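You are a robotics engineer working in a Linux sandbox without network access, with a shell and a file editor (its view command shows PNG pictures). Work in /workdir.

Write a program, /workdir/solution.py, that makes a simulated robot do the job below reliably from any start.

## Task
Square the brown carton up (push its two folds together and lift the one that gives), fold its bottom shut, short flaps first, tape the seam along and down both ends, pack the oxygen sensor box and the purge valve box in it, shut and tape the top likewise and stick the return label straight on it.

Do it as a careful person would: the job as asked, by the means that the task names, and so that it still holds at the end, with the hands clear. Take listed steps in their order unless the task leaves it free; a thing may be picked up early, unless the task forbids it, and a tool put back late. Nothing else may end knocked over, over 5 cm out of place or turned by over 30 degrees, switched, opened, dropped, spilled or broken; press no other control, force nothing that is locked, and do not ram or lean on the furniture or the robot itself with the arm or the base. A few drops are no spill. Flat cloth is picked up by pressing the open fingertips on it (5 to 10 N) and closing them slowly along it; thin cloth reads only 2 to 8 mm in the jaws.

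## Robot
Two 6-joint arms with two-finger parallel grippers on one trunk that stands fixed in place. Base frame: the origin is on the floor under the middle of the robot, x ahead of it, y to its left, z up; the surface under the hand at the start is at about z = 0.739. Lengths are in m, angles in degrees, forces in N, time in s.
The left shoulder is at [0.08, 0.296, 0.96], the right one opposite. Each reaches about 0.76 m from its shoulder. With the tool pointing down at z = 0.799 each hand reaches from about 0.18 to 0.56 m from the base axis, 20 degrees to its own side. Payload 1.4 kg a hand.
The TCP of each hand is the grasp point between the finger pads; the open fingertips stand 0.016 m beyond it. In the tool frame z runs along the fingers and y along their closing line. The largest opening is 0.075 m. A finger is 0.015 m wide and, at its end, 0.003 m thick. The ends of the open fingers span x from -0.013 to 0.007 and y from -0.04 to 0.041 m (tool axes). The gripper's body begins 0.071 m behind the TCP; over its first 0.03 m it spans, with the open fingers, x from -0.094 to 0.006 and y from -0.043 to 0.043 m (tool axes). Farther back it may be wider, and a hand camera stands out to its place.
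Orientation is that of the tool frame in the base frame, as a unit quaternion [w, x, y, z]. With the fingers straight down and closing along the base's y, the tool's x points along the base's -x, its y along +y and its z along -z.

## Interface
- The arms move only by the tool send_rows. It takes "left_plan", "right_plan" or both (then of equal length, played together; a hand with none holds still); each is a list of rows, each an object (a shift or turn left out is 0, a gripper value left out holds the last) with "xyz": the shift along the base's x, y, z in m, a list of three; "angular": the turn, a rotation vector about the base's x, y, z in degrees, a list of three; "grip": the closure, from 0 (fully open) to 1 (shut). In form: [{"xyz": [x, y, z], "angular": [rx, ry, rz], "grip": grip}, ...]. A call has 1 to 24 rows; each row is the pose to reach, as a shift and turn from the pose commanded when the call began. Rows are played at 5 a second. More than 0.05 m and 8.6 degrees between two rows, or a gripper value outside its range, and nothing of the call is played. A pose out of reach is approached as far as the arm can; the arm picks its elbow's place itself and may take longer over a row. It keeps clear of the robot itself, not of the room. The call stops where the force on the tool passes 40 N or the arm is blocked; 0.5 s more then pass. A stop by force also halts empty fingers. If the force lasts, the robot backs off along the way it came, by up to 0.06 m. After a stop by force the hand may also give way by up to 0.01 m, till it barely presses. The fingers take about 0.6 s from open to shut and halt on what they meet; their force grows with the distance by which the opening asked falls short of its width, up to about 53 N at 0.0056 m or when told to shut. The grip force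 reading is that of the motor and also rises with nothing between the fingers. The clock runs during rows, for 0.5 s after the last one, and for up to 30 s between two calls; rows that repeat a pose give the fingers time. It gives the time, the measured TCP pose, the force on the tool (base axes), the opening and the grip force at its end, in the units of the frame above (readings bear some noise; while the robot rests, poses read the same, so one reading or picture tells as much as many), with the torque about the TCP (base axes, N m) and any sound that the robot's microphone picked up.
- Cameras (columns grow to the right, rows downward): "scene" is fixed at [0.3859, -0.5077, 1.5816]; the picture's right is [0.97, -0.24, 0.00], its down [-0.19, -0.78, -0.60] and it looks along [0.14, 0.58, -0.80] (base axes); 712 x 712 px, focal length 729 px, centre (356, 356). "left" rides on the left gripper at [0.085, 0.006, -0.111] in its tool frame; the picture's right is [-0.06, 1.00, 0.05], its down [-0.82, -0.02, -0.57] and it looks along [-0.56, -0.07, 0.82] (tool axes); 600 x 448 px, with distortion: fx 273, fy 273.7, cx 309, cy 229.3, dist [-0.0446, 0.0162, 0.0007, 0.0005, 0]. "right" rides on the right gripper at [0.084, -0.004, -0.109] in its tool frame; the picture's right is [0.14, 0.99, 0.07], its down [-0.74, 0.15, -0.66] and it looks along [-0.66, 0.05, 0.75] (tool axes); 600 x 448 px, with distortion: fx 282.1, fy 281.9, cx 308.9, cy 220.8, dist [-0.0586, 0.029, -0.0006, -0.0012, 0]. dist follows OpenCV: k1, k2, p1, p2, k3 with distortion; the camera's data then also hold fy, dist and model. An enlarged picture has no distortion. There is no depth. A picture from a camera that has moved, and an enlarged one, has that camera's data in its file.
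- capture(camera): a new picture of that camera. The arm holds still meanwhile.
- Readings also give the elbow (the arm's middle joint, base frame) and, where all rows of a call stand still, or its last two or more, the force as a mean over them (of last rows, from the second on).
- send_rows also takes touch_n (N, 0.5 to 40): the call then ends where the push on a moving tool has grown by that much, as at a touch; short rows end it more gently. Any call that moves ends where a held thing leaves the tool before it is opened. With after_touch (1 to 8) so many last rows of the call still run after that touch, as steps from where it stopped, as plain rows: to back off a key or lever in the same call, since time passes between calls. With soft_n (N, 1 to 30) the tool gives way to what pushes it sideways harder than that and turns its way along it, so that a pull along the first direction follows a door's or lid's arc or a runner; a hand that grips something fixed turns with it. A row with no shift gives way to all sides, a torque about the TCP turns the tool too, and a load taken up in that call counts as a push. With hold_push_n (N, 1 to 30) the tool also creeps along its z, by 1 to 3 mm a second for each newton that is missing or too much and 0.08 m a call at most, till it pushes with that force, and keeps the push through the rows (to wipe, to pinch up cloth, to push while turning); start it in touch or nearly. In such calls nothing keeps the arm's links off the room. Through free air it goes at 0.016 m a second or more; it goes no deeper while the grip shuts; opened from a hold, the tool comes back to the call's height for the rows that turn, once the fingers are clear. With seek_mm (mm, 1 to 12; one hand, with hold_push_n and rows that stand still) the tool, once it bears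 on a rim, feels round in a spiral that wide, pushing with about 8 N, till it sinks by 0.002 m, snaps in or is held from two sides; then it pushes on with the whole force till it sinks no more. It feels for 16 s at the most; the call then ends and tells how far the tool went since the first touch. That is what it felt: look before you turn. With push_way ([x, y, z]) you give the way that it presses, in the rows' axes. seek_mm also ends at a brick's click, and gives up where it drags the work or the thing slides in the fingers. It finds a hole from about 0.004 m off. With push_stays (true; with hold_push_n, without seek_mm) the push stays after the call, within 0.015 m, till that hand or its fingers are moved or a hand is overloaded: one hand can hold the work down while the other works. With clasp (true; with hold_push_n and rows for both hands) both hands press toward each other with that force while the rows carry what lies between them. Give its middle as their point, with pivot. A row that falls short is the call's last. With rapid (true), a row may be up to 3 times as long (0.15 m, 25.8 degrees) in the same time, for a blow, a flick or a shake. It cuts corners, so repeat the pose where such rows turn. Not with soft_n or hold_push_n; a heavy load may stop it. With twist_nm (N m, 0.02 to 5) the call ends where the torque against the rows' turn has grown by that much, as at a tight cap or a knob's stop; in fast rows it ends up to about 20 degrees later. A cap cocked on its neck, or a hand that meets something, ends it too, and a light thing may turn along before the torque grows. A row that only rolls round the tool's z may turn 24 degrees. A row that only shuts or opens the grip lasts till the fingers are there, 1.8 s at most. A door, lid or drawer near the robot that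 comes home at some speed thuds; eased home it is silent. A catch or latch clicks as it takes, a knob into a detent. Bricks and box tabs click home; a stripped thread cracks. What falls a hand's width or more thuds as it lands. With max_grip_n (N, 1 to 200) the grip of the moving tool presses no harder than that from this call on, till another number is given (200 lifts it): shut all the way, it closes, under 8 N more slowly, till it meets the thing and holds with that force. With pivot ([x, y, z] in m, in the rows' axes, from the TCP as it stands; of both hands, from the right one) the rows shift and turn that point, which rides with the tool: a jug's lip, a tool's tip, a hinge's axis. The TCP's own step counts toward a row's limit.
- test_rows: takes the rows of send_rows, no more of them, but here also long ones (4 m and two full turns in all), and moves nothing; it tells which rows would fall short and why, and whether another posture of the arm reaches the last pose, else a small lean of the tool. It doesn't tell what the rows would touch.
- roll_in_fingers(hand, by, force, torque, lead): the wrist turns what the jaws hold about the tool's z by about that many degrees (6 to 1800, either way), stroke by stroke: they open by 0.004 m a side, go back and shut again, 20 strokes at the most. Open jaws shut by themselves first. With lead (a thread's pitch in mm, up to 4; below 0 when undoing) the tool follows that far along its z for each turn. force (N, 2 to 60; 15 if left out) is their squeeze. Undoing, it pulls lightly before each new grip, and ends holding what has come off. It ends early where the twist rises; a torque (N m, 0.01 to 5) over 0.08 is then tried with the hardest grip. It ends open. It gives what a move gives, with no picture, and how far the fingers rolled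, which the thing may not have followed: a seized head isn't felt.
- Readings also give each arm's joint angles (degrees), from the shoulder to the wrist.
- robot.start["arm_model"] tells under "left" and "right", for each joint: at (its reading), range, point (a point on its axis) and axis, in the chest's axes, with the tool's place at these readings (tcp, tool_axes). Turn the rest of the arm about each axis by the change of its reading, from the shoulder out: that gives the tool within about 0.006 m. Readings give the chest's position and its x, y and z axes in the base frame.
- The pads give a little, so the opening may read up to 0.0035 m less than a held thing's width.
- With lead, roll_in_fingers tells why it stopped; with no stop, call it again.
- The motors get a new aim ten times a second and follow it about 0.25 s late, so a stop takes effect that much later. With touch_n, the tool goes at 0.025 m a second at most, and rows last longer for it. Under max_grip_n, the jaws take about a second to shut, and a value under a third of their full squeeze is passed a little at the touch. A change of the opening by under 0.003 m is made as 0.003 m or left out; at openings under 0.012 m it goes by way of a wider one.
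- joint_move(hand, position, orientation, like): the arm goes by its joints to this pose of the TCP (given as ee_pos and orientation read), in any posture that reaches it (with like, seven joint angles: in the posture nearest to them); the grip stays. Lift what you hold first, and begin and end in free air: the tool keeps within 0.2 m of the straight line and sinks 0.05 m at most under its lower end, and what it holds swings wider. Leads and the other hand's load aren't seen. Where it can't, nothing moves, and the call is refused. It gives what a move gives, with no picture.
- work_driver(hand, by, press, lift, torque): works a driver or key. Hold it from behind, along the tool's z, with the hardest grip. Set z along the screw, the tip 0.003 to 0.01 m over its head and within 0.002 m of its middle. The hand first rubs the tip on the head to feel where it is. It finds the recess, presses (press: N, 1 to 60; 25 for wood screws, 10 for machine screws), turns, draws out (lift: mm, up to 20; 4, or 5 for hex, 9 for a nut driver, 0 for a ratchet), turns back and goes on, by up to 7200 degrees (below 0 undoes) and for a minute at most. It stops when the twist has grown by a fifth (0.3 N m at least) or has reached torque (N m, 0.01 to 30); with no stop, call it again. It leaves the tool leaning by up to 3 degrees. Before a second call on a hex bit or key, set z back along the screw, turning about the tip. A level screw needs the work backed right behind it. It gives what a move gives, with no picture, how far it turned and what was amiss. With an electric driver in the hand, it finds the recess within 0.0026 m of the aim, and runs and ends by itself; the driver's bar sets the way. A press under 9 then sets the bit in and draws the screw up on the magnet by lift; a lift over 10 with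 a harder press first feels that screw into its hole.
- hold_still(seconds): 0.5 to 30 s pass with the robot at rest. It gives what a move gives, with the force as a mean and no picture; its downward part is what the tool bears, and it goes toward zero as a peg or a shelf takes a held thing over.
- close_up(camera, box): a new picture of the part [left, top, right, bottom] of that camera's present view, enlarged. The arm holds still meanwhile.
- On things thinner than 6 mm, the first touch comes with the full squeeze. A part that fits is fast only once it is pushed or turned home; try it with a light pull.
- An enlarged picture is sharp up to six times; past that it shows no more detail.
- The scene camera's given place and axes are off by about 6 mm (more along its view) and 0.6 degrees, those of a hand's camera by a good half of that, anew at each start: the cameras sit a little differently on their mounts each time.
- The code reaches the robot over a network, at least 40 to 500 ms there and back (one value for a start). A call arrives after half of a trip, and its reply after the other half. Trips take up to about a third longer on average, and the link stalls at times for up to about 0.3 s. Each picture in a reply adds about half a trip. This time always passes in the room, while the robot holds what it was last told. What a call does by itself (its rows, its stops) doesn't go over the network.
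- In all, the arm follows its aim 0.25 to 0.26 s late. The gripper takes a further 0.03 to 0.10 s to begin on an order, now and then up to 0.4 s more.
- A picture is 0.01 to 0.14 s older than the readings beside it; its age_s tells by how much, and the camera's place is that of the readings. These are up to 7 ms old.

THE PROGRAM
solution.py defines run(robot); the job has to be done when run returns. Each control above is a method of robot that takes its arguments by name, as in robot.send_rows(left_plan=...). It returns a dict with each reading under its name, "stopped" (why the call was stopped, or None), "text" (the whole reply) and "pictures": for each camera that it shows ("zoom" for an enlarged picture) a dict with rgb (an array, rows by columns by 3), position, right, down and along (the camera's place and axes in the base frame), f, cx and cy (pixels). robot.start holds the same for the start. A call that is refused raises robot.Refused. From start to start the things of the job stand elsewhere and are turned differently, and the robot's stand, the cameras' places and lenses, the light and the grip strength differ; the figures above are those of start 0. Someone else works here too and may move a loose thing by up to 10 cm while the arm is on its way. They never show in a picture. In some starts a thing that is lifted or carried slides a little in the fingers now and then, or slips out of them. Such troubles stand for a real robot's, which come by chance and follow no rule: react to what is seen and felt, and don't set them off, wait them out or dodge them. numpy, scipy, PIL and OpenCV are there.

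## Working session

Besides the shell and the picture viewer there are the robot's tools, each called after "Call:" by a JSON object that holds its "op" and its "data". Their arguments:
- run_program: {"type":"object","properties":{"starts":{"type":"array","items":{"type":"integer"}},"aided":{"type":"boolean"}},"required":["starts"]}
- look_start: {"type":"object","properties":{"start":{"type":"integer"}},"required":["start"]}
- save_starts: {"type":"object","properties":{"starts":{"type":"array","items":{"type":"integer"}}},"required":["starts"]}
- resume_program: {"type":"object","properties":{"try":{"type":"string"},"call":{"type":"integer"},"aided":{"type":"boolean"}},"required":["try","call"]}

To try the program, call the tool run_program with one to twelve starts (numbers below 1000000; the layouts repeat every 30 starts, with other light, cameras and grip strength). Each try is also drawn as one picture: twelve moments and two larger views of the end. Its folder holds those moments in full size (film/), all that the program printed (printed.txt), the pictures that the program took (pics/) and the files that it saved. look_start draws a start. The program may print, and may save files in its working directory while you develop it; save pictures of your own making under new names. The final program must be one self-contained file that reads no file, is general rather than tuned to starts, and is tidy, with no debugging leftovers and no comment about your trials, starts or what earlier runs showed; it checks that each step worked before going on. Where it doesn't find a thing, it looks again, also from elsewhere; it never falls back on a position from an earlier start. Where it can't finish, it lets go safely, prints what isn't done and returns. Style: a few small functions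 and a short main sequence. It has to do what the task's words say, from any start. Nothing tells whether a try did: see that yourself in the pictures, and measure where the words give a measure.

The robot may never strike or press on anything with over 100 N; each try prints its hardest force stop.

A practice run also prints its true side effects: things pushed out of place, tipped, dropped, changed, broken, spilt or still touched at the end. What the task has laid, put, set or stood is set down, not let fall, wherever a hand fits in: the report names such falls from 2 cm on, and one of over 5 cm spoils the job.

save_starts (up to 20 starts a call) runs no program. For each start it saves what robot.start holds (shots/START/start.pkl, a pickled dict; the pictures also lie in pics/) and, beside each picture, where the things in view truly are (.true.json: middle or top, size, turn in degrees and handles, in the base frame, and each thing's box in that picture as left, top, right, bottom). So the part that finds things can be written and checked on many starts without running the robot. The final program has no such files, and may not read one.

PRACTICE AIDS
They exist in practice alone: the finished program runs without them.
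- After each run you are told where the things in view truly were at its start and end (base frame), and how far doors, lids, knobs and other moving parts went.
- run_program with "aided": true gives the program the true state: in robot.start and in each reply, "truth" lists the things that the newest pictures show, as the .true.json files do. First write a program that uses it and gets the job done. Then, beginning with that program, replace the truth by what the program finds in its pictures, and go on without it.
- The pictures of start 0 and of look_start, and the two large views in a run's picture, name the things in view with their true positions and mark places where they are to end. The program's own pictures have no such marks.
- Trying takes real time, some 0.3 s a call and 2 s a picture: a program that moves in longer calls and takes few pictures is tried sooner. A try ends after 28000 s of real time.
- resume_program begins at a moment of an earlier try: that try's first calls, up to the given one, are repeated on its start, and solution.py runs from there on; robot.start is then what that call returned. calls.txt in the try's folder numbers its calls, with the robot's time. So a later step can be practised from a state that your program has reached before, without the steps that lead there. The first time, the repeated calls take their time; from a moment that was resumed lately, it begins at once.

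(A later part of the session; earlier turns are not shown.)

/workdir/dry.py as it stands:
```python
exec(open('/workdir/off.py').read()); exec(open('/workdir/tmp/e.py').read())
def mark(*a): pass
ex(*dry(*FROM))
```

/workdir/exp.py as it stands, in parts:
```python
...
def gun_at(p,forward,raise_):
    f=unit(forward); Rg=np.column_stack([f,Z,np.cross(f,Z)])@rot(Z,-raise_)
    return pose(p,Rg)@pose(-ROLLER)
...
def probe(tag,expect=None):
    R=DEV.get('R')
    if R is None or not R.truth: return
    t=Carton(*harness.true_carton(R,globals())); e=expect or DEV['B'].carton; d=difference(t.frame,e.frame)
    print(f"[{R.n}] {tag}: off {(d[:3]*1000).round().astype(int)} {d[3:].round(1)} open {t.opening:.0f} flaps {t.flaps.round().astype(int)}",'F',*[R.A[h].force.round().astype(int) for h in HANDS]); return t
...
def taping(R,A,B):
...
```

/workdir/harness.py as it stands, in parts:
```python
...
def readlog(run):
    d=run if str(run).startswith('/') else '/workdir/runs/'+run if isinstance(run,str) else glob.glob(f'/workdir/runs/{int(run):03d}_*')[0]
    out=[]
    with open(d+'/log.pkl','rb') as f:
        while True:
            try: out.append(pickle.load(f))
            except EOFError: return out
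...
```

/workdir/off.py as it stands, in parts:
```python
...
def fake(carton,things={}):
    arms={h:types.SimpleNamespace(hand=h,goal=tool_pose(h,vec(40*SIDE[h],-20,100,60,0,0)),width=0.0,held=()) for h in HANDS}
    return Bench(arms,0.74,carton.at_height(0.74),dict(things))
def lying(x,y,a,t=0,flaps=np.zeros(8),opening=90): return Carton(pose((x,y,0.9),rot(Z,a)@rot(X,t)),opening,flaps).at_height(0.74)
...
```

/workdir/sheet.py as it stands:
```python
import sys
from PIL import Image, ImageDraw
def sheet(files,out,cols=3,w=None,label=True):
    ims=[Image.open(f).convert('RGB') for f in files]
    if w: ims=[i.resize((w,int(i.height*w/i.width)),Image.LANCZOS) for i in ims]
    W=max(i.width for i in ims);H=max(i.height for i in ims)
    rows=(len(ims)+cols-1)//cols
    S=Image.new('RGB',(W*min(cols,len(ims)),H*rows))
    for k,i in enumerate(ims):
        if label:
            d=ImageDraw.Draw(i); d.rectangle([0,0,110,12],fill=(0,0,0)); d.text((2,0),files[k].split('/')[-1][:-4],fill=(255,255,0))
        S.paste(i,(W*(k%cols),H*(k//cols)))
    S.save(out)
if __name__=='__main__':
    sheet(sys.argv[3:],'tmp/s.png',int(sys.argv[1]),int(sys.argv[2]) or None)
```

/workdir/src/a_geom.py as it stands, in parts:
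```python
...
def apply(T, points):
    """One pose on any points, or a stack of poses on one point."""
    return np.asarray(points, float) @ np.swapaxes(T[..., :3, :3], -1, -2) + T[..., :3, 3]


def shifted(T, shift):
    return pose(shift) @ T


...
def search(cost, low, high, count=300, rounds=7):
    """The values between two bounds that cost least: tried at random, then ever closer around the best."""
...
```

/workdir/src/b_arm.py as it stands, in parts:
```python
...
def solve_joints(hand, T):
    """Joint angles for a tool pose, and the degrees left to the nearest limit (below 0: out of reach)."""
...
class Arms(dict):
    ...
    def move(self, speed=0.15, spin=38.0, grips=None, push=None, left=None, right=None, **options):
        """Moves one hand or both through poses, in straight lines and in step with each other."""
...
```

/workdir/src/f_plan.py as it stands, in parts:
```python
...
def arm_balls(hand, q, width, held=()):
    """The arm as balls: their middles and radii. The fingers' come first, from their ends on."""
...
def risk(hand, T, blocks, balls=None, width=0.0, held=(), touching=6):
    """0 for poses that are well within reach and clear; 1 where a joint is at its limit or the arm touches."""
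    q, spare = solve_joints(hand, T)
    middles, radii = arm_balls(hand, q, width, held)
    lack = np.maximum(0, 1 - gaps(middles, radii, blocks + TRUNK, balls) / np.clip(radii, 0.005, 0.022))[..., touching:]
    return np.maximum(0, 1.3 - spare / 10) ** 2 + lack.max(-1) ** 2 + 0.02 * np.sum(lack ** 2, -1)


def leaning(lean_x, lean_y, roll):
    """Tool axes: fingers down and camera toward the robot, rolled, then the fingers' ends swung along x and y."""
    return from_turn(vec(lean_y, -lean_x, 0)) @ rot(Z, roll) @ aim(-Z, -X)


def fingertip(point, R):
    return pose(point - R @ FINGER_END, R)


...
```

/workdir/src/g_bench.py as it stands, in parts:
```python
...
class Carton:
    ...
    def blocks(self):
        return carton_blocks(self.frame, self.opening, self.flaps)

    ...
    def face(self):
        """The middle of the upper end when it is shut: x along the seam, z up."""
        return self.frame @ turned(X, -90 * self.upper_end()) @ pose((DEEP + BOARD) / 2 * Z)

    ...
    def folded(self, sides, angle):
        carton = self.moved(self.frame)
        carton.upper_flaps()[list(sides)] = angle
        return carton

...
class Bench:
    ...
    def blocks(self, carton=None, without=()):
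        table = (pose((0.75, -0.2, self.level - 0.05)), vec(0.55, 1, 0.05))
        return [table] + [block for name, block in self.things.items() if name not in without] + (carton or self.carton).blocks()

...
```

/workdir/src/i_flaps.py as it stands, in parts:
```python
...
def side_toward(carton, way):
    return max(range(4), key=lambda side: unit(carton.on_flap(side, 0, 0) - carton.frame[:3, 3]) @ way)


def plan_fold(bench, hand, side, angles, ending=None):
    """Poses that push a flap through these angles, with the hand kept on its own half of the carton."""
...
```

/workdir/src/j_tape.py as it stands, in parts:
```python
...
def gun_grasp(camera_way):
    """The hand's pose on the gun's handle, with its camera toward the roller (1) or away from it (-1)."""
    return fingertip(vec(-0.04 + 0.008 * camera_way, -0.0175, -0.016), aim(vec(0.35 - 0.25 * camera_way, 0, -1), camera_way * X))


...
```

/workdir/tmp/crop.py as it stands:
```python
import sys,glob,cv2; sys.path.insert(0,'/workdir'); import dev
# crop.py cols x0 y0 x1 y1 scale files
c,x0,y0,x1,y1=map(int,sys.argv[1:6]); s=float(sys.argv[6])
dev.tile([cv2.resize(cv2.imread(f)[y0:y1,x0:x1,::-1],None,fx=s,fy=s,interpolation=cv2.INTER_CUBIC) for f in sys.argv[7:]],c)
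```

View /workdir/tmp/s.png

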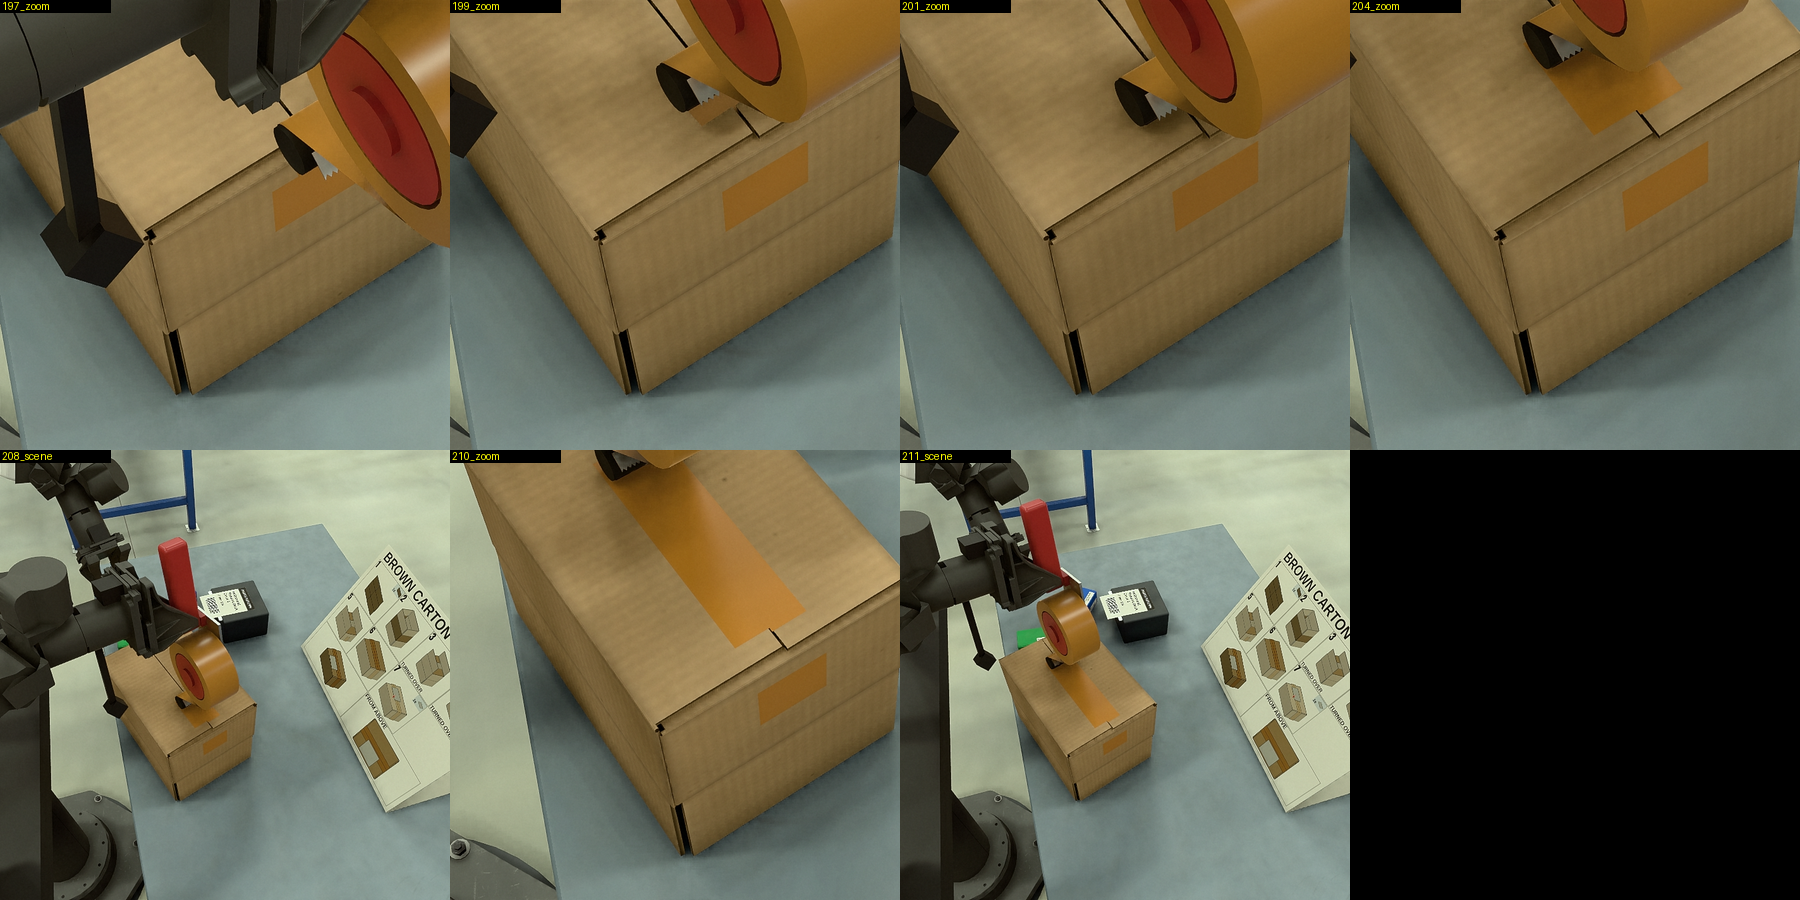

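```bash
cd /workdir && python3 -c "
from PIL import Image
print(Image.open('runs/053_start0/pics/199_zoom.png').size)"; python3 tmp/crop.py 3 280 40 640 400 1.6 runs/053_start0/pics/199_zoom.png runs/053_start0/pics/201_zoom.png runs/053_start0/pics/204_zoom.png; python3 - <<'E'
import sys; sys.path.insert(0,'/workdir')
import harness
L=harness.readlog(53)
print([l for l in L if l['n']==164][0]['reply']['text'][-300:])
print([t['name'] for t in L[-1]['reply']['truth']])
E
```

```text
(712, 712)
7
right_joint angles: [37.2, -11.6, 0.0, 121.8, -12.6, 106.5, -7.6]
right_elbow: [0.034, -0.3199, 1.2192]
right joints allow a turn about the tool's z of: [120.0, -110.0]
chest position: [-0.0002, 0.0001, 0.9601]
chest axes: [[1.0, 0.0, 0.0001], [0.0, 1.0, 0.0], [-0.0001, 0.0, 1.0]]
heard: snap, rip
['brown carton', 'oxygen sensor box', 'brown carton inside', 'purge valve box', 'return label', 'red tape gun', 'brown carton left wall', 'brown carton left bottom flap', 'brown carton back bottom flap', 'brown carton front bottom flap', 'brown carton right bottom flap', 'brown carton back wall', 'brown carton right wall', 'brown carton front top flap', 'label feeder', 'brown carton right top flap']
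```

View /workdir/tmp/s.png

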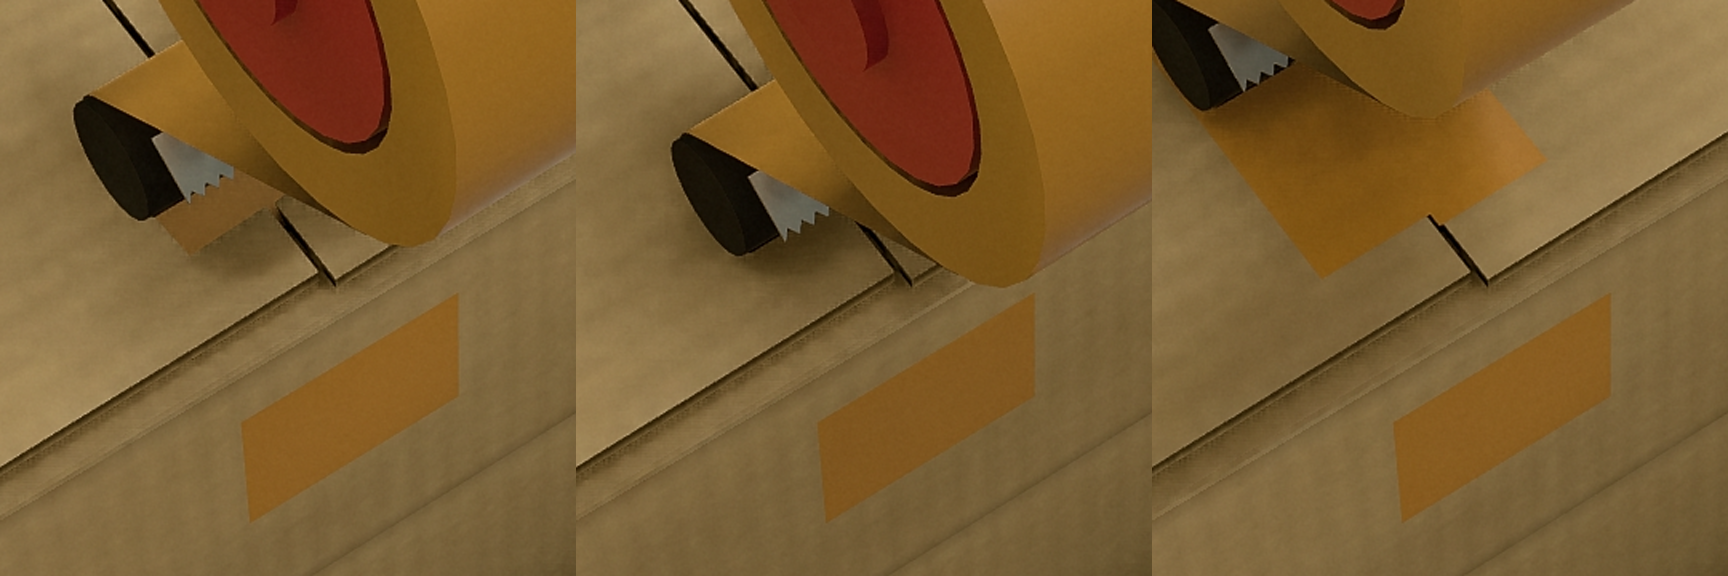

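```bash
cd /workdir && cat > tmp/e.py <<'E'
def ex(R,A,B):
    F,U,Q,rep=taping(R,A,B); e=0.1235; r=0.012; box=[150,310,400,560]
    A.move(0.04,right=Q(e+r,-0.05,100)); 
    A.move(0.04,push=dict(right=-5*U),right=Q(e+r,-0.05,100)); rep('press')
    A.move(0.04,push=dict(right=-4.5*U+.6*Z),right=Q(e+r,-0.008,100)); rep('up')
    A.move(0.04,push=dict(right=-1*U+.3*Z),right=Q(e+r,-0.008,100)); rep('eased')
    A.move(0.04,push=dict(right=-.5*U),right=[Q(e+r-0.002,0.004,95),Q(e,0.014,90),Q(0.11,0.014,85)]); rep('round')
    A.move(0.04,push=dict(right=-5*Z),right=Q(0.11,r,85)); rep('down',box=box)
    A.move(0.04,push=dict(right=-.5*U-5*Z),right=Q(0.06,r,80)); rep('top',box=box)
    if 'R' in DEV: mark(R,'half')
    A.move(0.04,left=A['left'].goal); A.move(left=shifted(A['left'].goal,0.03*Z-0.22*U))
    for k,f in enumerate((3.5,2.5,1.5)):
        A.move(0.04,push=dict(right=-.5*U-f*Z),right=Q(0.06-0.03*k,r+.002,80))
        A.move(0.04,push=dict(right=-.5*U-f*Z),right=Q(0.03-0.03*k,r+.002,80)); rep('f%.1f'%f,box=box)
    A.move(0.04,push=dict(right=-5*Z),right=Q(-0.03,r,80)); rep('again',box=box)
    for a in (100,115,130,145):
        A.move(0.04,push=dict(right=-3*Z),right=Q(-0.03,r,a)); rep('a%d'%a)
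    rep('',box=box)
    A.move(0.04,right=Q(-0.04,0.04,145)); rep('lift')
    A.move(0.08,right=Q(-0.06,0.08,80)); rep('lift',box=box)
    probe('end')
FROM=('050_start0',151)
E
python3 dry.py
```

```text
(no output)
```

Call:
{"op": "resume_program", "data": {"try": "050_start0", "call": 151, "aided": true}}

```text
start 0: the program ran to its end; ended at 294 s after 33 calls; force stops 0; side effects: ship gun is still touched; picture: runs/054_start0/film.png
truly, at the start (base frame, m): brown carton middle [0.465, -0.003, 0.741], turned -92.0 degrees; oxygen sensor box middle [0.473, 0.309, 0.757], turned 55.0 degrees; brown carton inside top [0.42, -0.001, 0.827], turned -92.0 degrees; purge valve box middle [0.351, 0.18, 0.76], turned -25.0 degrees; return label middle [0.58, 0.249, 0.814], turned -88.0 degrees; brown carton front bottom flap middle [0.371, 0.001, 0.741], turned to 0.0 degrees (shut 90.0, open 0.0); brown carton left bottom flap middle [0.376, 0.036, 0.748], turned to 0.0 degrees (shut 90.0, open 0.0); brown carton back bottom flap middle [0.364, -0.168, 0.751], turned to 0.0 degrees (shut 90.0, open 0.0); brown carton right bottom flap middle [0.366, -0.204, 0.744], turned to -0.0 degrees (shut 90.0, open 0.0); brown carton left wall middle [0.466, 0.033, 0.748], turned to 2.0 degrees (shut 90.0, open 0.0); brown carton back wall middle [0.458, -0.172, 0.751], turned to 178.0 degrees (shut 90.0, open 0.0); brown carton right wall middle [0.456, -0.208, 0.744], turned to 2.0 degrees (shut 90.0, open 0.0); brown carton left top flap middle [0.556, 0.029, 0.748], turned to 0.0 degrees (shut 90.0, open 0.0); brown carton front top flap middle [0.558, -0.006, 0.741], turned to 0.0 degrees (shut 90.0, open 0.0); brown carton back top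 flap middle [0.551, -0.176, 0.751], turned to 0.0 degrees (shut 90.0, open 0.0); label feeder middle [0.606, 0.25, 0.776], turned -88.0 degrees
truly, at the end (base frame, m): brown carton middle [0.334, -0.058, 0.875], turned -68.0 degrees; oxygen sensor box middle [0.473, 0.309, 0.757], turned 55.0 degrees; brown carton inside top [0.415, -0.026, 0.92], turned -68.0 degrees; purge valve box middle [0.357, 0.227, 0.76], turned -2.0 degrees; return label middle [0.58, 0.249, 0.814], turned -88.0 degrees; red tape gun middle [0.41, 0.006, 1.149], turned -76.0 degrees; brown carton left wall middle [0.371, 0.086, 0.875], turned to 88.9 degrees (shut 90.0, open 0.0); brown carton left bottom flap middle [0.386, 0.045, 0.922], turned to 90.0 degrees (shut 90.0, open 0.0); brown carton left top flap middle [0.371, 0.084, 0.786], turned to 2.9 degrees (shut 90.0, open 0.0); brown carton front bottom flap middle [0.374, -0.042, 0.926], turned to 90.1 degrees (shut 90.0, open 0.0); brown carton back bottom flap middle [0.456, -0.013, 0.926], turned to 90.3 degrees (shut 90.0, open 0.0); brown carton back wall middle [0.497, 0.003, 0.875], turned to 91.1 degrees (shut 90.0, open 0.0); brown carton right bottom flap middle [0.445, -0.101, 0.922], turned to 90.0 degrees (shut 90.0, open 0.0); brown carton front top flap middle [0.334, -0.058, 0.782], turned to 0.4 degrees (shut 90.0, open 0.0); label feeder middle [0.606, 0.25, 0.776], turned -88.0 degrees; brown carton right wall middle [0.46, -0.141, 0.875], turned to 88.9 degrees (shut 90.0, open 0.0)
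truly, parts that move: brown carton front bottom flap turns from 90 (shut) to 0 (open) degrees: 0 at the start, 0 to 90.2 on the way, 90.1 at the end; brown carton left bottom flap turns from 90 (shut) to 0 (open) degrees: 0 at the start, 0 to 90 on the way, 90 at the end; brown carton back bottom flap turns from 90 (shut) to 0 (open) degrees: 0 at the start, 0 to 90.3 on the way, 90.3 at the end; brown carton right bottom flap turns from 90 (shut) to 0 (open) degrees: -0 at the start, -0 to 90 on the way, 90 at the end; brown carton left wall turns from 90 (shut) to 0 (open) degrees: 2 at the start, 2 to 88.9 on the way, 88.9 at the end; brown carton back wall turns from 90 (shut) to 0 (open) degrees: 178 at the start, 91.1 to 178 on the way, 91.1 at the end; brown carton right wall turns from 90 (shut) to 0 (open) degrees: 2 at the start, 2 to 88.9 on the way, 88.9 at the end; brown carton left top flap turns from 90 (shut) to 0 (open) degrees: 0 at the start, 0 to 2.9 on the way, 2.9 at the end
154 press [136.   2. -45.] [ 6.3  1.3 -4.1]  rip
155 up [136.  -1.  -8.] [ 4.9  0.1 -6.4]  rip
156 eased [135.  -1.  -7.] [ 2.1  1.5 -6. ]  
157 round [105.  -2.  14.] [ 0.1 -1.6 -4.8]  
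159 down [105.  -1.  14.] [0.7 0.3 3.6]  rip
161 top [60.  3. 14.] [ 2.3 -2.5 -1.7]  rip
MARK half 162
167 f3.5 [28. -1. 14.] [ 2.  -4.1 -0.3]  rip
170 f2.5 [-3. -1. 14.] [ 1.9 -2.5 -2.4]  
173 f1.5 [-32.  -3.  14.] [ 2.7 -2.8 -4.7]  
175 again [-32.  -2.  14.] [ 0.3 -0.9  1.9]  snap, rip
176 a100 [-30.   1.  15.] [-0.8  3.  -0.9]  
177 a115 [-28.   2.  15.] [-1.3  0.4 -0.8]  
178 a130 [-28.   2.  15.] [-1.2 -0.9 -0.3]  
179 a145 [-25.  11.  41.] [-0.3 -0.7  4.5]  
180  [-25.  11.  41.] [-0.3 -0.7  4.5]  
181 lift [-40.   1.  44.] [ 0.6 -0.8 -5.3]  
183 lift [-61.  -1.  81.] [ 2.3 -2.7 -6.8]  
[184] end: off [-1  0  0] [ 0.1  0.2 -0.1] open 89 flaps [90 90 90 90  0  0  2  3] F [ 2 -1  0] [-2 -3 -7]
```

```bash
cd /workdir && python3 sheet.py 4 450 $(ls runs/054_start0/pics/*zoom.png | tail -8)
```

```text
(no output)
```

View /workdir/tmp/s.png

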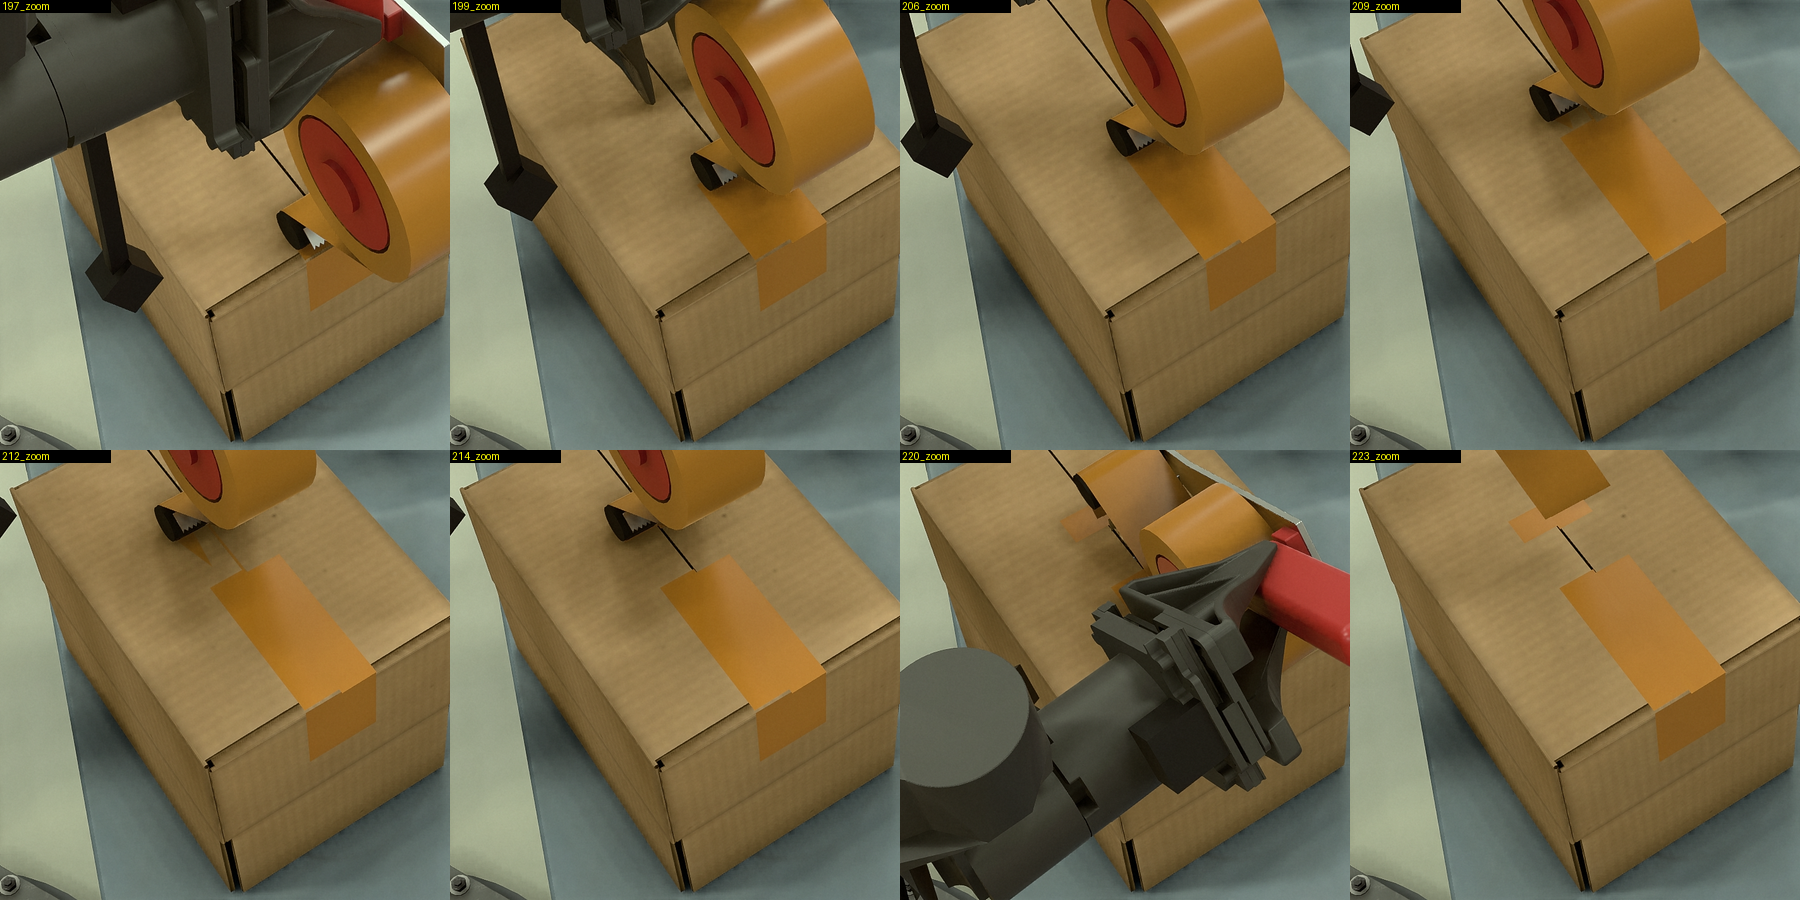

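```bash
cd /workdir && cat > tmp/t1.py <<'E'
exec(open('/workdir/off.py').read())
g=gun_grasp(1); held=np.c_[apply(inv(g),GUN_BALLS[:,:3]),GUN_BALLS[:,3]]
def test(x,y,a,tall=True):
    c=lying(x,y,a,-90,[90]*4+[0 if tall else 90]*4); B=fake(c); F=B.carton.face(); U=F[:3,0]
    Q=lambda u,z,a: gun_at(apply(F,(u,0,z)),U,a)@g
    K=[Q(*k) for k in ((.1355,-.05,100),(.11,.012,85),(.05,.012,80),(-.05,.012,80),(-.115,.012,70),(-.1355,-.012,30),(-.1355,-.055,30),(-.14,-.055,60))]
    bl=B.blocks(); q=[solve_joints('right',T) for T in K]
    rr=[float(risk('right',T,bl,None,.022,held[:9],0)) for T in K]
    balls=[arm_balls('right',qq[0],.022,held) for qq in q]
    def best(ks):
        ob=(np.concatenate([balls[k][0] for k in ks]),np.concatenate([balls[k][1] for k in ks]))
        def T(x): return fingertip(apply(F,vec(x[...,0],x[...,1],0.004)),leaning(*x[...,2:].T))
        x,c=search(lambda x:risk('left',T(x),bl,ob)+0.3*(1+T(x)[:,2,2]),(-.1,-.07,-80,-80,-170),(.1,.07,80,80,170))
        return f'{c:.2f} {x[:2].round(2)} {x[2:].round()}'
    print(x,y,a,'gun',np.round(rr,1),'| end',best((4,5,6,7)),'| all',best((2,3,4,5,6,7)))
for tall in (1,0):
  for x,y in ((.42,-.03),(.45,-.12),(.5,-.03)):
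    for a in (-90,-70,-50,-30): test(x,y,a,tall)
E
python3 tmp/t1.py
```

```text
0.42 -0.03 -90 gun [0.  0.  0.  0.  0.  8.7 6.9 0.3] | end 4.23 [-0.1   0.07] [ 10. -47. -53.] | all 3.94 [-0.1   0.07] [ 11. -46. -57.]
0.42 -0.03 -70 gun [0.  0.  0.  0.  0.  0.  0.  0.3] | end 2.93 [-0.1   0.07] [ 26. -60. -43.] | all 2.92 [-0.1   0.07] [  1. -78. -11.]
0.42 -0.03 -50 gun [0.  0.  0.  0.  0.  0.  0.  0.3] | end 0.08 [-0.1   0.07] [ 12. -40. -35.] | all 0.08 [-0.1   0.07] [ 12. -40. -35.]
0.42 -0.03 -30 gun [0.  0.  0.  0.  0.  0.  0.  0.3] | end 0.00 [0.   0.04] [ 3. -7. 71.] | all 0.01 [-0.08  0.07] [ -3. -15.  -9.]
0.45 -0.12 -90 gun [0.  0.  0.  0.  0.  0.  0.  0.3] | end 1.59 [-0.09 -0.07] [  77.  -38. -104.] | all 1.59 [-0.09 -0.07] [  77.  -38. -104.]
0.45 -0.12 -70 gun [0.  0.  0.  0.  0.  0.  0.  0.3] | end 0.17 [-0.1   0.07] [ -1. -64. -42.] | all 0.17 [-0.1   0.07] [ -1. -64. -42.]
0.45 -0.12 -50 gun [0.  0.  0.  0.  0.  0.  0.  0.3] | end 0.05 [-0.1   0.07] [  6. -30. -32.] | all 0.05 [-0.1   0.07] [  6. -30. -32.]
0.45 -0.12 -30 gun [0.  0.  0.  0.  0.  0.  0.1 0.3] | end 0.02 [-0.1   0.07] [ -0. -18. -13.] | all 0.02 [-0.1   0.07] [  1. -19. -10.]
0.5 -0.03 -90 gun [ 0.   0.   0.   0.   0.  18.6 16.8  0.8] | end 5.99 [ 0.09 -0.03] [ 27. -42.  28.] | all 6.55 [-0.1   0.06] [ 17. -63. -24.]
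0.5 -0.03 -70 gun [0.  0.  0.  0.  0.  0.  0.  0.3] | end 2.53 [-0.1   0.07] [ 25. -62. -41.] | all 2.53 [-0.1   0.07] [ 25. -62. -41.]
0.5 -0.03 -50 gun [0.  0.  0.  0.  0.  0.  0.  0.3] | end 0.07 [-0.1   0.07] [ 11. -38. -33.] | all 0.07 [-0.1   0.07] [ 11. -38. -33.]
0.5 -0.03 -30 gun [0.  0.  0.  0.  0.  0.  0.  0.3] | end 0.02 [-0.1   0.07] [  2. -18. -11.] | all 0.02 [-0.1   0.07] [  2. -20. -17.]
0.42 -0.03 -90 gun [0.  0.  0.  0.  0.  6.7 8.8 0.3] | end 2.09 [-0.1   0.07] [  6. -46. -54.] | all 2.13 [-0.09  0.07] [  4. -51. -62.]
0.42 -0.03 -70 gun [0.  0.  0.  0.  0.  0.  3.8 0.3] | end 3.41 [-0.1   0.07] [-11. -68.  92.] | all 3.41 [-0.1   0.07] [-11. -68.  92.]
0.42 -0.03 -50 gun [0.  0.  0.  0.  0.  0.6 6.4 0.3] | end 0.04 [-0.1   0.07] [  5. -30. -33.] | all 0.04 [-0.1   0.07] [  5. -30. -33.]
0.42 -0.03 -30 gun [ 0.   0.   0.   0.   0.   1.8 17.5  0.3] | end 0.00 [0.01 0.03] [ 0. -2. 54.] | all 0.01 [-0.08  0.07] [ -6. -11. -10.]
0.45 -0.12 -90 gun [0.  0.  0.  0.  0.  0.  0.  0.3] | end 3.63 [-0.1   0.07] [  1. -72. -68.] | all 3.62 [-0.1   0.07] [  6. -69. -45.]
0.45 -0.12 -70 gun [0.  0.  0.  0.  0.  0.  3.  0.3] | end 0.10 [-0.1   0.07] [ -0. -47. -53.] | all 0.10 [-0.1   0.07] [ -0. -47. -53.]
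0.45 -0.12 -50 gun [0.  0.  0.  0.  0.  0.  4.7 0.3] | end 0.03 [-0.09  0.07] [ -1. -24. -36.] | all 0.03 [-0.09  0.07] [ -3. -25. -50.]
0.45 -0.12 -30 gun [ 0.   0.   0.   0.   0.   2.1 16.3  0.7] | end 0.01 [-0.1   0.07] [ -7. -14. -10.] | all 0.01 [-0.09  0.07] [ -6. -14.  -8.]
0.5 -0.03 -90 gun [ 0.   0.   0.   0.   0.  15.5 16.8  0.3] | end 3.90 [-0.1   0.07] [ 13. -45. -43.] | all 3.96 [-0.1   0.06] [ 12. -45. -40.]
0.5 -0.03 -70 gun [0.  0.  0.  0.  0.  0.  0.  0.3] | end 1.72 [-0.1   0.07] [ 15. -72. -66.] | all 1.72 [-0.1   0.07] [ 15. -72. -66.]
0.5 -0.03 -50 gun [0.  0.  0.  0.  0.  0.  4.4 0.3] | end 0.03 [-0.1   0.07] [ -0. -26. -36.] | all 0.03 [-0.1   0.07] [ -0. -26. -36.]
0.5 -0.03 -30 gun [0.  0.  0.  0.  0.  0.  5.7 0.3] | end 0.01 [-0.1   0.07] [ -5. -15. -10.] | all 0.01 [-0.08  0.07] [ -4. -15.  -9.]
```

```bash
cd /workdir && cat > tmp/t2.py <<'E'
exec(open('/workdir/off.py').read())
g=gun_grasp(1); held=np.c_[apply(inv(g),GUN_BALLS[:,:3]),GUN_BALLS[:,3]]
N=[]
def note(w,h,v,l=0): N.append(round(float(v),1))
def test(x,y,a,tall=True):
    N.clear()
    c=lying(x,y,a,-90,[0]*4+[0 if tall else 90]*4); B=fake(c); F=B.carton.face(); U=F[:3,0]
    for h in HANDS: plan_fold(B,h,side_toward(c,SIDE[h]*Y) if 0 else (LEFT if h=='left' else RIGHT),np.linspace(-18,162,11))
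    B.carton=B.carton.folded((LEFT,RIGHT),90)
    for h in HANDS: plan_fold(B,h,side_toward(c,SIDE[h]*F[:3,1]),np.linspace(-18,90,7),(lambda T: np.sum((T[:, :3, 1] @ F[:3, :3] * (2, 0, 3)) ** 2, 1)) if h=='left' else None)
    B.carton=B.carton.folded(range(4),90)
    Q=lambda u,z,a: gun_at(apply(F,(u,0,z)),U,a)@g
    K=[Q(*k) for k in ((.155,-.05,100),(.11,.012,85),(-.115,.012,70),(-.1355,-.05,30),(-.1355,-.05,40),(-.14,-.05,60))]
    print(x,y,a,N,[int(solve_joints('right',T)[1]) for T in K],solve_joints('right',K[3])[0].round(),[round(float(risk('right',T,[],None,.022,held[:9],0)),1) for T in K],flush=True)
tall=int(sys.argv[1])
for x,y in ((.42,-.08),(.46,-.03),(.46,-.1),(.5,-.03),(.5,-.1)):
    for a in (-60,-50,-40): test(x,y,a,tall)
E
python3 tmp/t2.py 1 > tmp/o1 & python3 tmp/t2.py 0 > tmp/o0; wait; cat tmp/o1 tmp/o0; python3 tmp/lay.py
```

```text
0.42 -0.08 -60 [1.9, 0.6, 1.0, 0.0] [47, 51, 52, 31, 34, 42] [ 82.  30. 112. -47.  57. -56.] [0.0, 0.0, 0.0, 0.0, 0.0, 0.0]
0.42 -0.08 -50 [2.1, 1.2, 1.0, 0.0] [38, 52, 48, 34, 41, 41] [ 85.  20. 128. -53.  50. -57.] [0.0, 0.0, 0.0, 0.0, 0.0, 0.0]
0.42 -0.08 -40 [2.1, 1.9, 1.0, 0.0] [30, 41, 43, 29, 31, 31] [ 88.  10. 143. -58.  43. -57.] [0.0, 0.0, 0.0, 0.0, 0.0, 0.0]
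0.46 -0.03 -60 [1.7, 1.7, 1.0, 0.0] [55, 60, 54, 35, 38, 45] [ 78.  40.  95. -40.  53. -56.] [0.0, 0.0, 0.0, 0.0, 0.0, 0.0]
0.46 -0.03 -50 [2.0, 2.5, 1.0, 0.0] [46, 60, 60, 39, 45, 53] [ 81.  29. 113. -49.  45. -57.] [0.0, 0.0, 0.0, 0.0, 0.0, 0.0]
0.46 -0.03 -40 [2.1, 3.7, 1.0, 0.0] [37, 48, 53, 32, 40, 43] [ 82.  19. 130. -55.  37. -58.] [0.0, 0.0, 0.0, 0.0, 0.0, 0.0]
0.46 -0.1 -60 [1.9, 0.7, 1.1, 0.0] [45, 58, 56, 37, 40, 49] [ 76.  28. 115. -49.  51. -57.] [0.0, 0.0, 0.0, 0.0, 0.0, 0.0]
0.46 -0.1 -50 [2.1, 1.3, 1.0, 0.0] [36, 49, 49, 32, 40, 40] [ 79.  18. 132. -55.  44. -57.] [0.0, 0.0, 0.0, 0.0, 0.0, 0.0]
0.46 -0.1 -40 [2.1, 3.4, 1.0, 0.0] [28, 38, 44, 28, 28, 31] [ 80.   7. 146. -60.  35. -58.] [0.0, 0.0, 0.0, 0.0, 0.0, 0.0]
0.5 -0.03 -60 [1.6, 3.7, 1.1, 0.0] [55, 69, 59, 39, 42, 50] [ 74.  42.  91. -39.  48. -57.] [0.0, 0.0, 0.0, 0.0, 0.0, 0.0]
0.5 -0.03 -50 [2.0, 2.2, 1.0, 0.0] [46, 59, 65, 40, 45, 54] [ 75.  31. 111. -48.  40. -58.] [0.0, 0.0, 0.0, 0.0, 0.0, 0.0]
0.5 -0.03 -40 [2.1, 4.2, 1.0, 0.0] [33, 47, 58, 33, 40, 47] [ 76.  20. 128. -55.  31. -58.] [0.0, 0.0, 0.0, 0.0, 0.0, 0.0]
0.5 -0.1 -60 [1.9, 2.8, 1.2, 0.0] [46, 60, 61, 39, 45, 53] [ 71.  30. 112. -48.  46. -57.] [0.0, 0.0, 0.0, 0.0, 0.0, 0.0]
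0.5 -0.1 -50 [2.1, 2.1, 1.0, 0.0] [37, 49, 54, 33, 40, 44] [ 72.  20. 129. -55.  37. -58.] [0.0, 0.0, 0.0, 0.0, 0.0, 0.0]
0.5 -0.1 -40 [2.1, 3.8, 1.0, 0.0] [29, 38, 49, 28, 31, 35] [ 73.   8. 144. -60.  28. -59.] [0.0, 0.0, 0.0, 0.0, 0.0, 0.0]
0.42 -0.08 -60 [1.9, 2.4, 1.0, 0.0] [35, 36, 41, 25, 29, 34] [ 82.  43. 114. -62.  57. -56.] [0.0, 0.0, 0.0, 3.3, 0.1, 0.0]
0.42 -0.08 -50 [2.1, 1.2, 1.0, 0.0] [38, 43, 33, 15, 20, 29] [ 85.  37. 130. -72.  50. -57.] [0.0, 0.0, 0.0, 5.5, 0.2, 0.0]
0.42 -0.08 -40 [2.1, 0.9, 1.0, 0.0] [30, 41, 27, 5, 13, 20] [ 88.  31. 146. -82.  43. -57.] [0.0, 0.0, 0.0, 11.9, 2.6, 0.0]
0.46 -0.03 -60 [1.7, 0.2, 1.0, 0.0] [37, 46, 52, 34, 36, 40] [ 78.  51.  97. -54.  53. -56.] [0.0, 0.0, 0.0, 3.3, 0.1, 0.0]
0.46 -0.03 -50 [2.0, 1.1, 1.0, 0.0] [43, 53, 47, 23, 27, 33] [ 81.  43. 115. -64.  45. -57.] [0.0, 0.0, 0.0, 3.5, 0.2, 0.0]
0.46 -0.03 -40 [2.1, 1.3, 1.0, 0.0] [37, 48, 39, 13, 19, 29] [ 82.  36. 132. -75.  37. -58.] [0.0, 0.0, 0.0, 3.7, 0.2, 0.0]
0.46 -0.1 -60 [1.9, 0.6, 1.0, 0.0] [39, 44, 42, 22, 26, 33] [ 76.  42. 118. -65.  51. -57.] [0.0, 0.0, 0.0, 3.3, 0.1, 0.0]
0.46 -0.1 -50 [2.1, 1.3, 1.0, 0.0] [36, 49, 34, 12, 18, 28] [ 79.  35. 134. -75.  44. -57.] [0.0, 0.0, 0.0, 3.5, 0.2, 0.0]
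0.46 -0.1 -40 [2.1, 1.2, 1.0, 0.0] [28, 38, 28, 2, 11, 20] [ 80.  29. 149. -85.  35. -58.] [0.0, 0.0, 0.0, 4.8, 0.2, 0.0]
0.5 -0.03 -60 [1.6, 0.9, 1.0, 0.0] [41, 52, 53, 35, 38, 41] [ 74.  53.  94. -52.  48. -57.] [0.0, 0.0, 0.0, 1.7, 0.0, 0.0]
0.5 -0.03 -50 [2.0, 1.0, 1.0, 0.0] [46, 55, 50, 24, 28, 35] [ 75.  44. 113. -63.  40. -58.] [0.0, 0.0, 0.0, 3.5, 0.1, 0.0]
0.5 -0.03 -40 [2.1, 2.3, 1.0, 0.0] [37, 47, 44, 14, 20, 30] [ 76.  37. 130. -74.  31. -58.] [0.0, 0.0, 0.0, 3.6, 0.2, 0.0]
0.5 -0.1 -60 [1.8, 1.5, 1.0, 0.0] [43, 53, 47, 24, 28, 34] [ 71.  43. 114. -64.  46. -57.] [0.0, 0.0, 0.0, 2.0, 0.0, 0.0]
0.5 -0.1 -50 [2.1, 2.0, 1.1, 0.0] [37, 49, 39, 13, 19, 29] [ 72.  36. 131. -74.  37. -58.] [0.0, 0.0, 0.0, 3.5, 0.1, 0.0]
0.5 -0.1 -40 [2.1, 2.9, 1.0, 0.0] [29, 38, 34, 3, 12, 24] [ 73.  30. 147. -84.  28. -59.] [0.0, 0.0, 0.0, 4.5, 0.2, 0.0]
```

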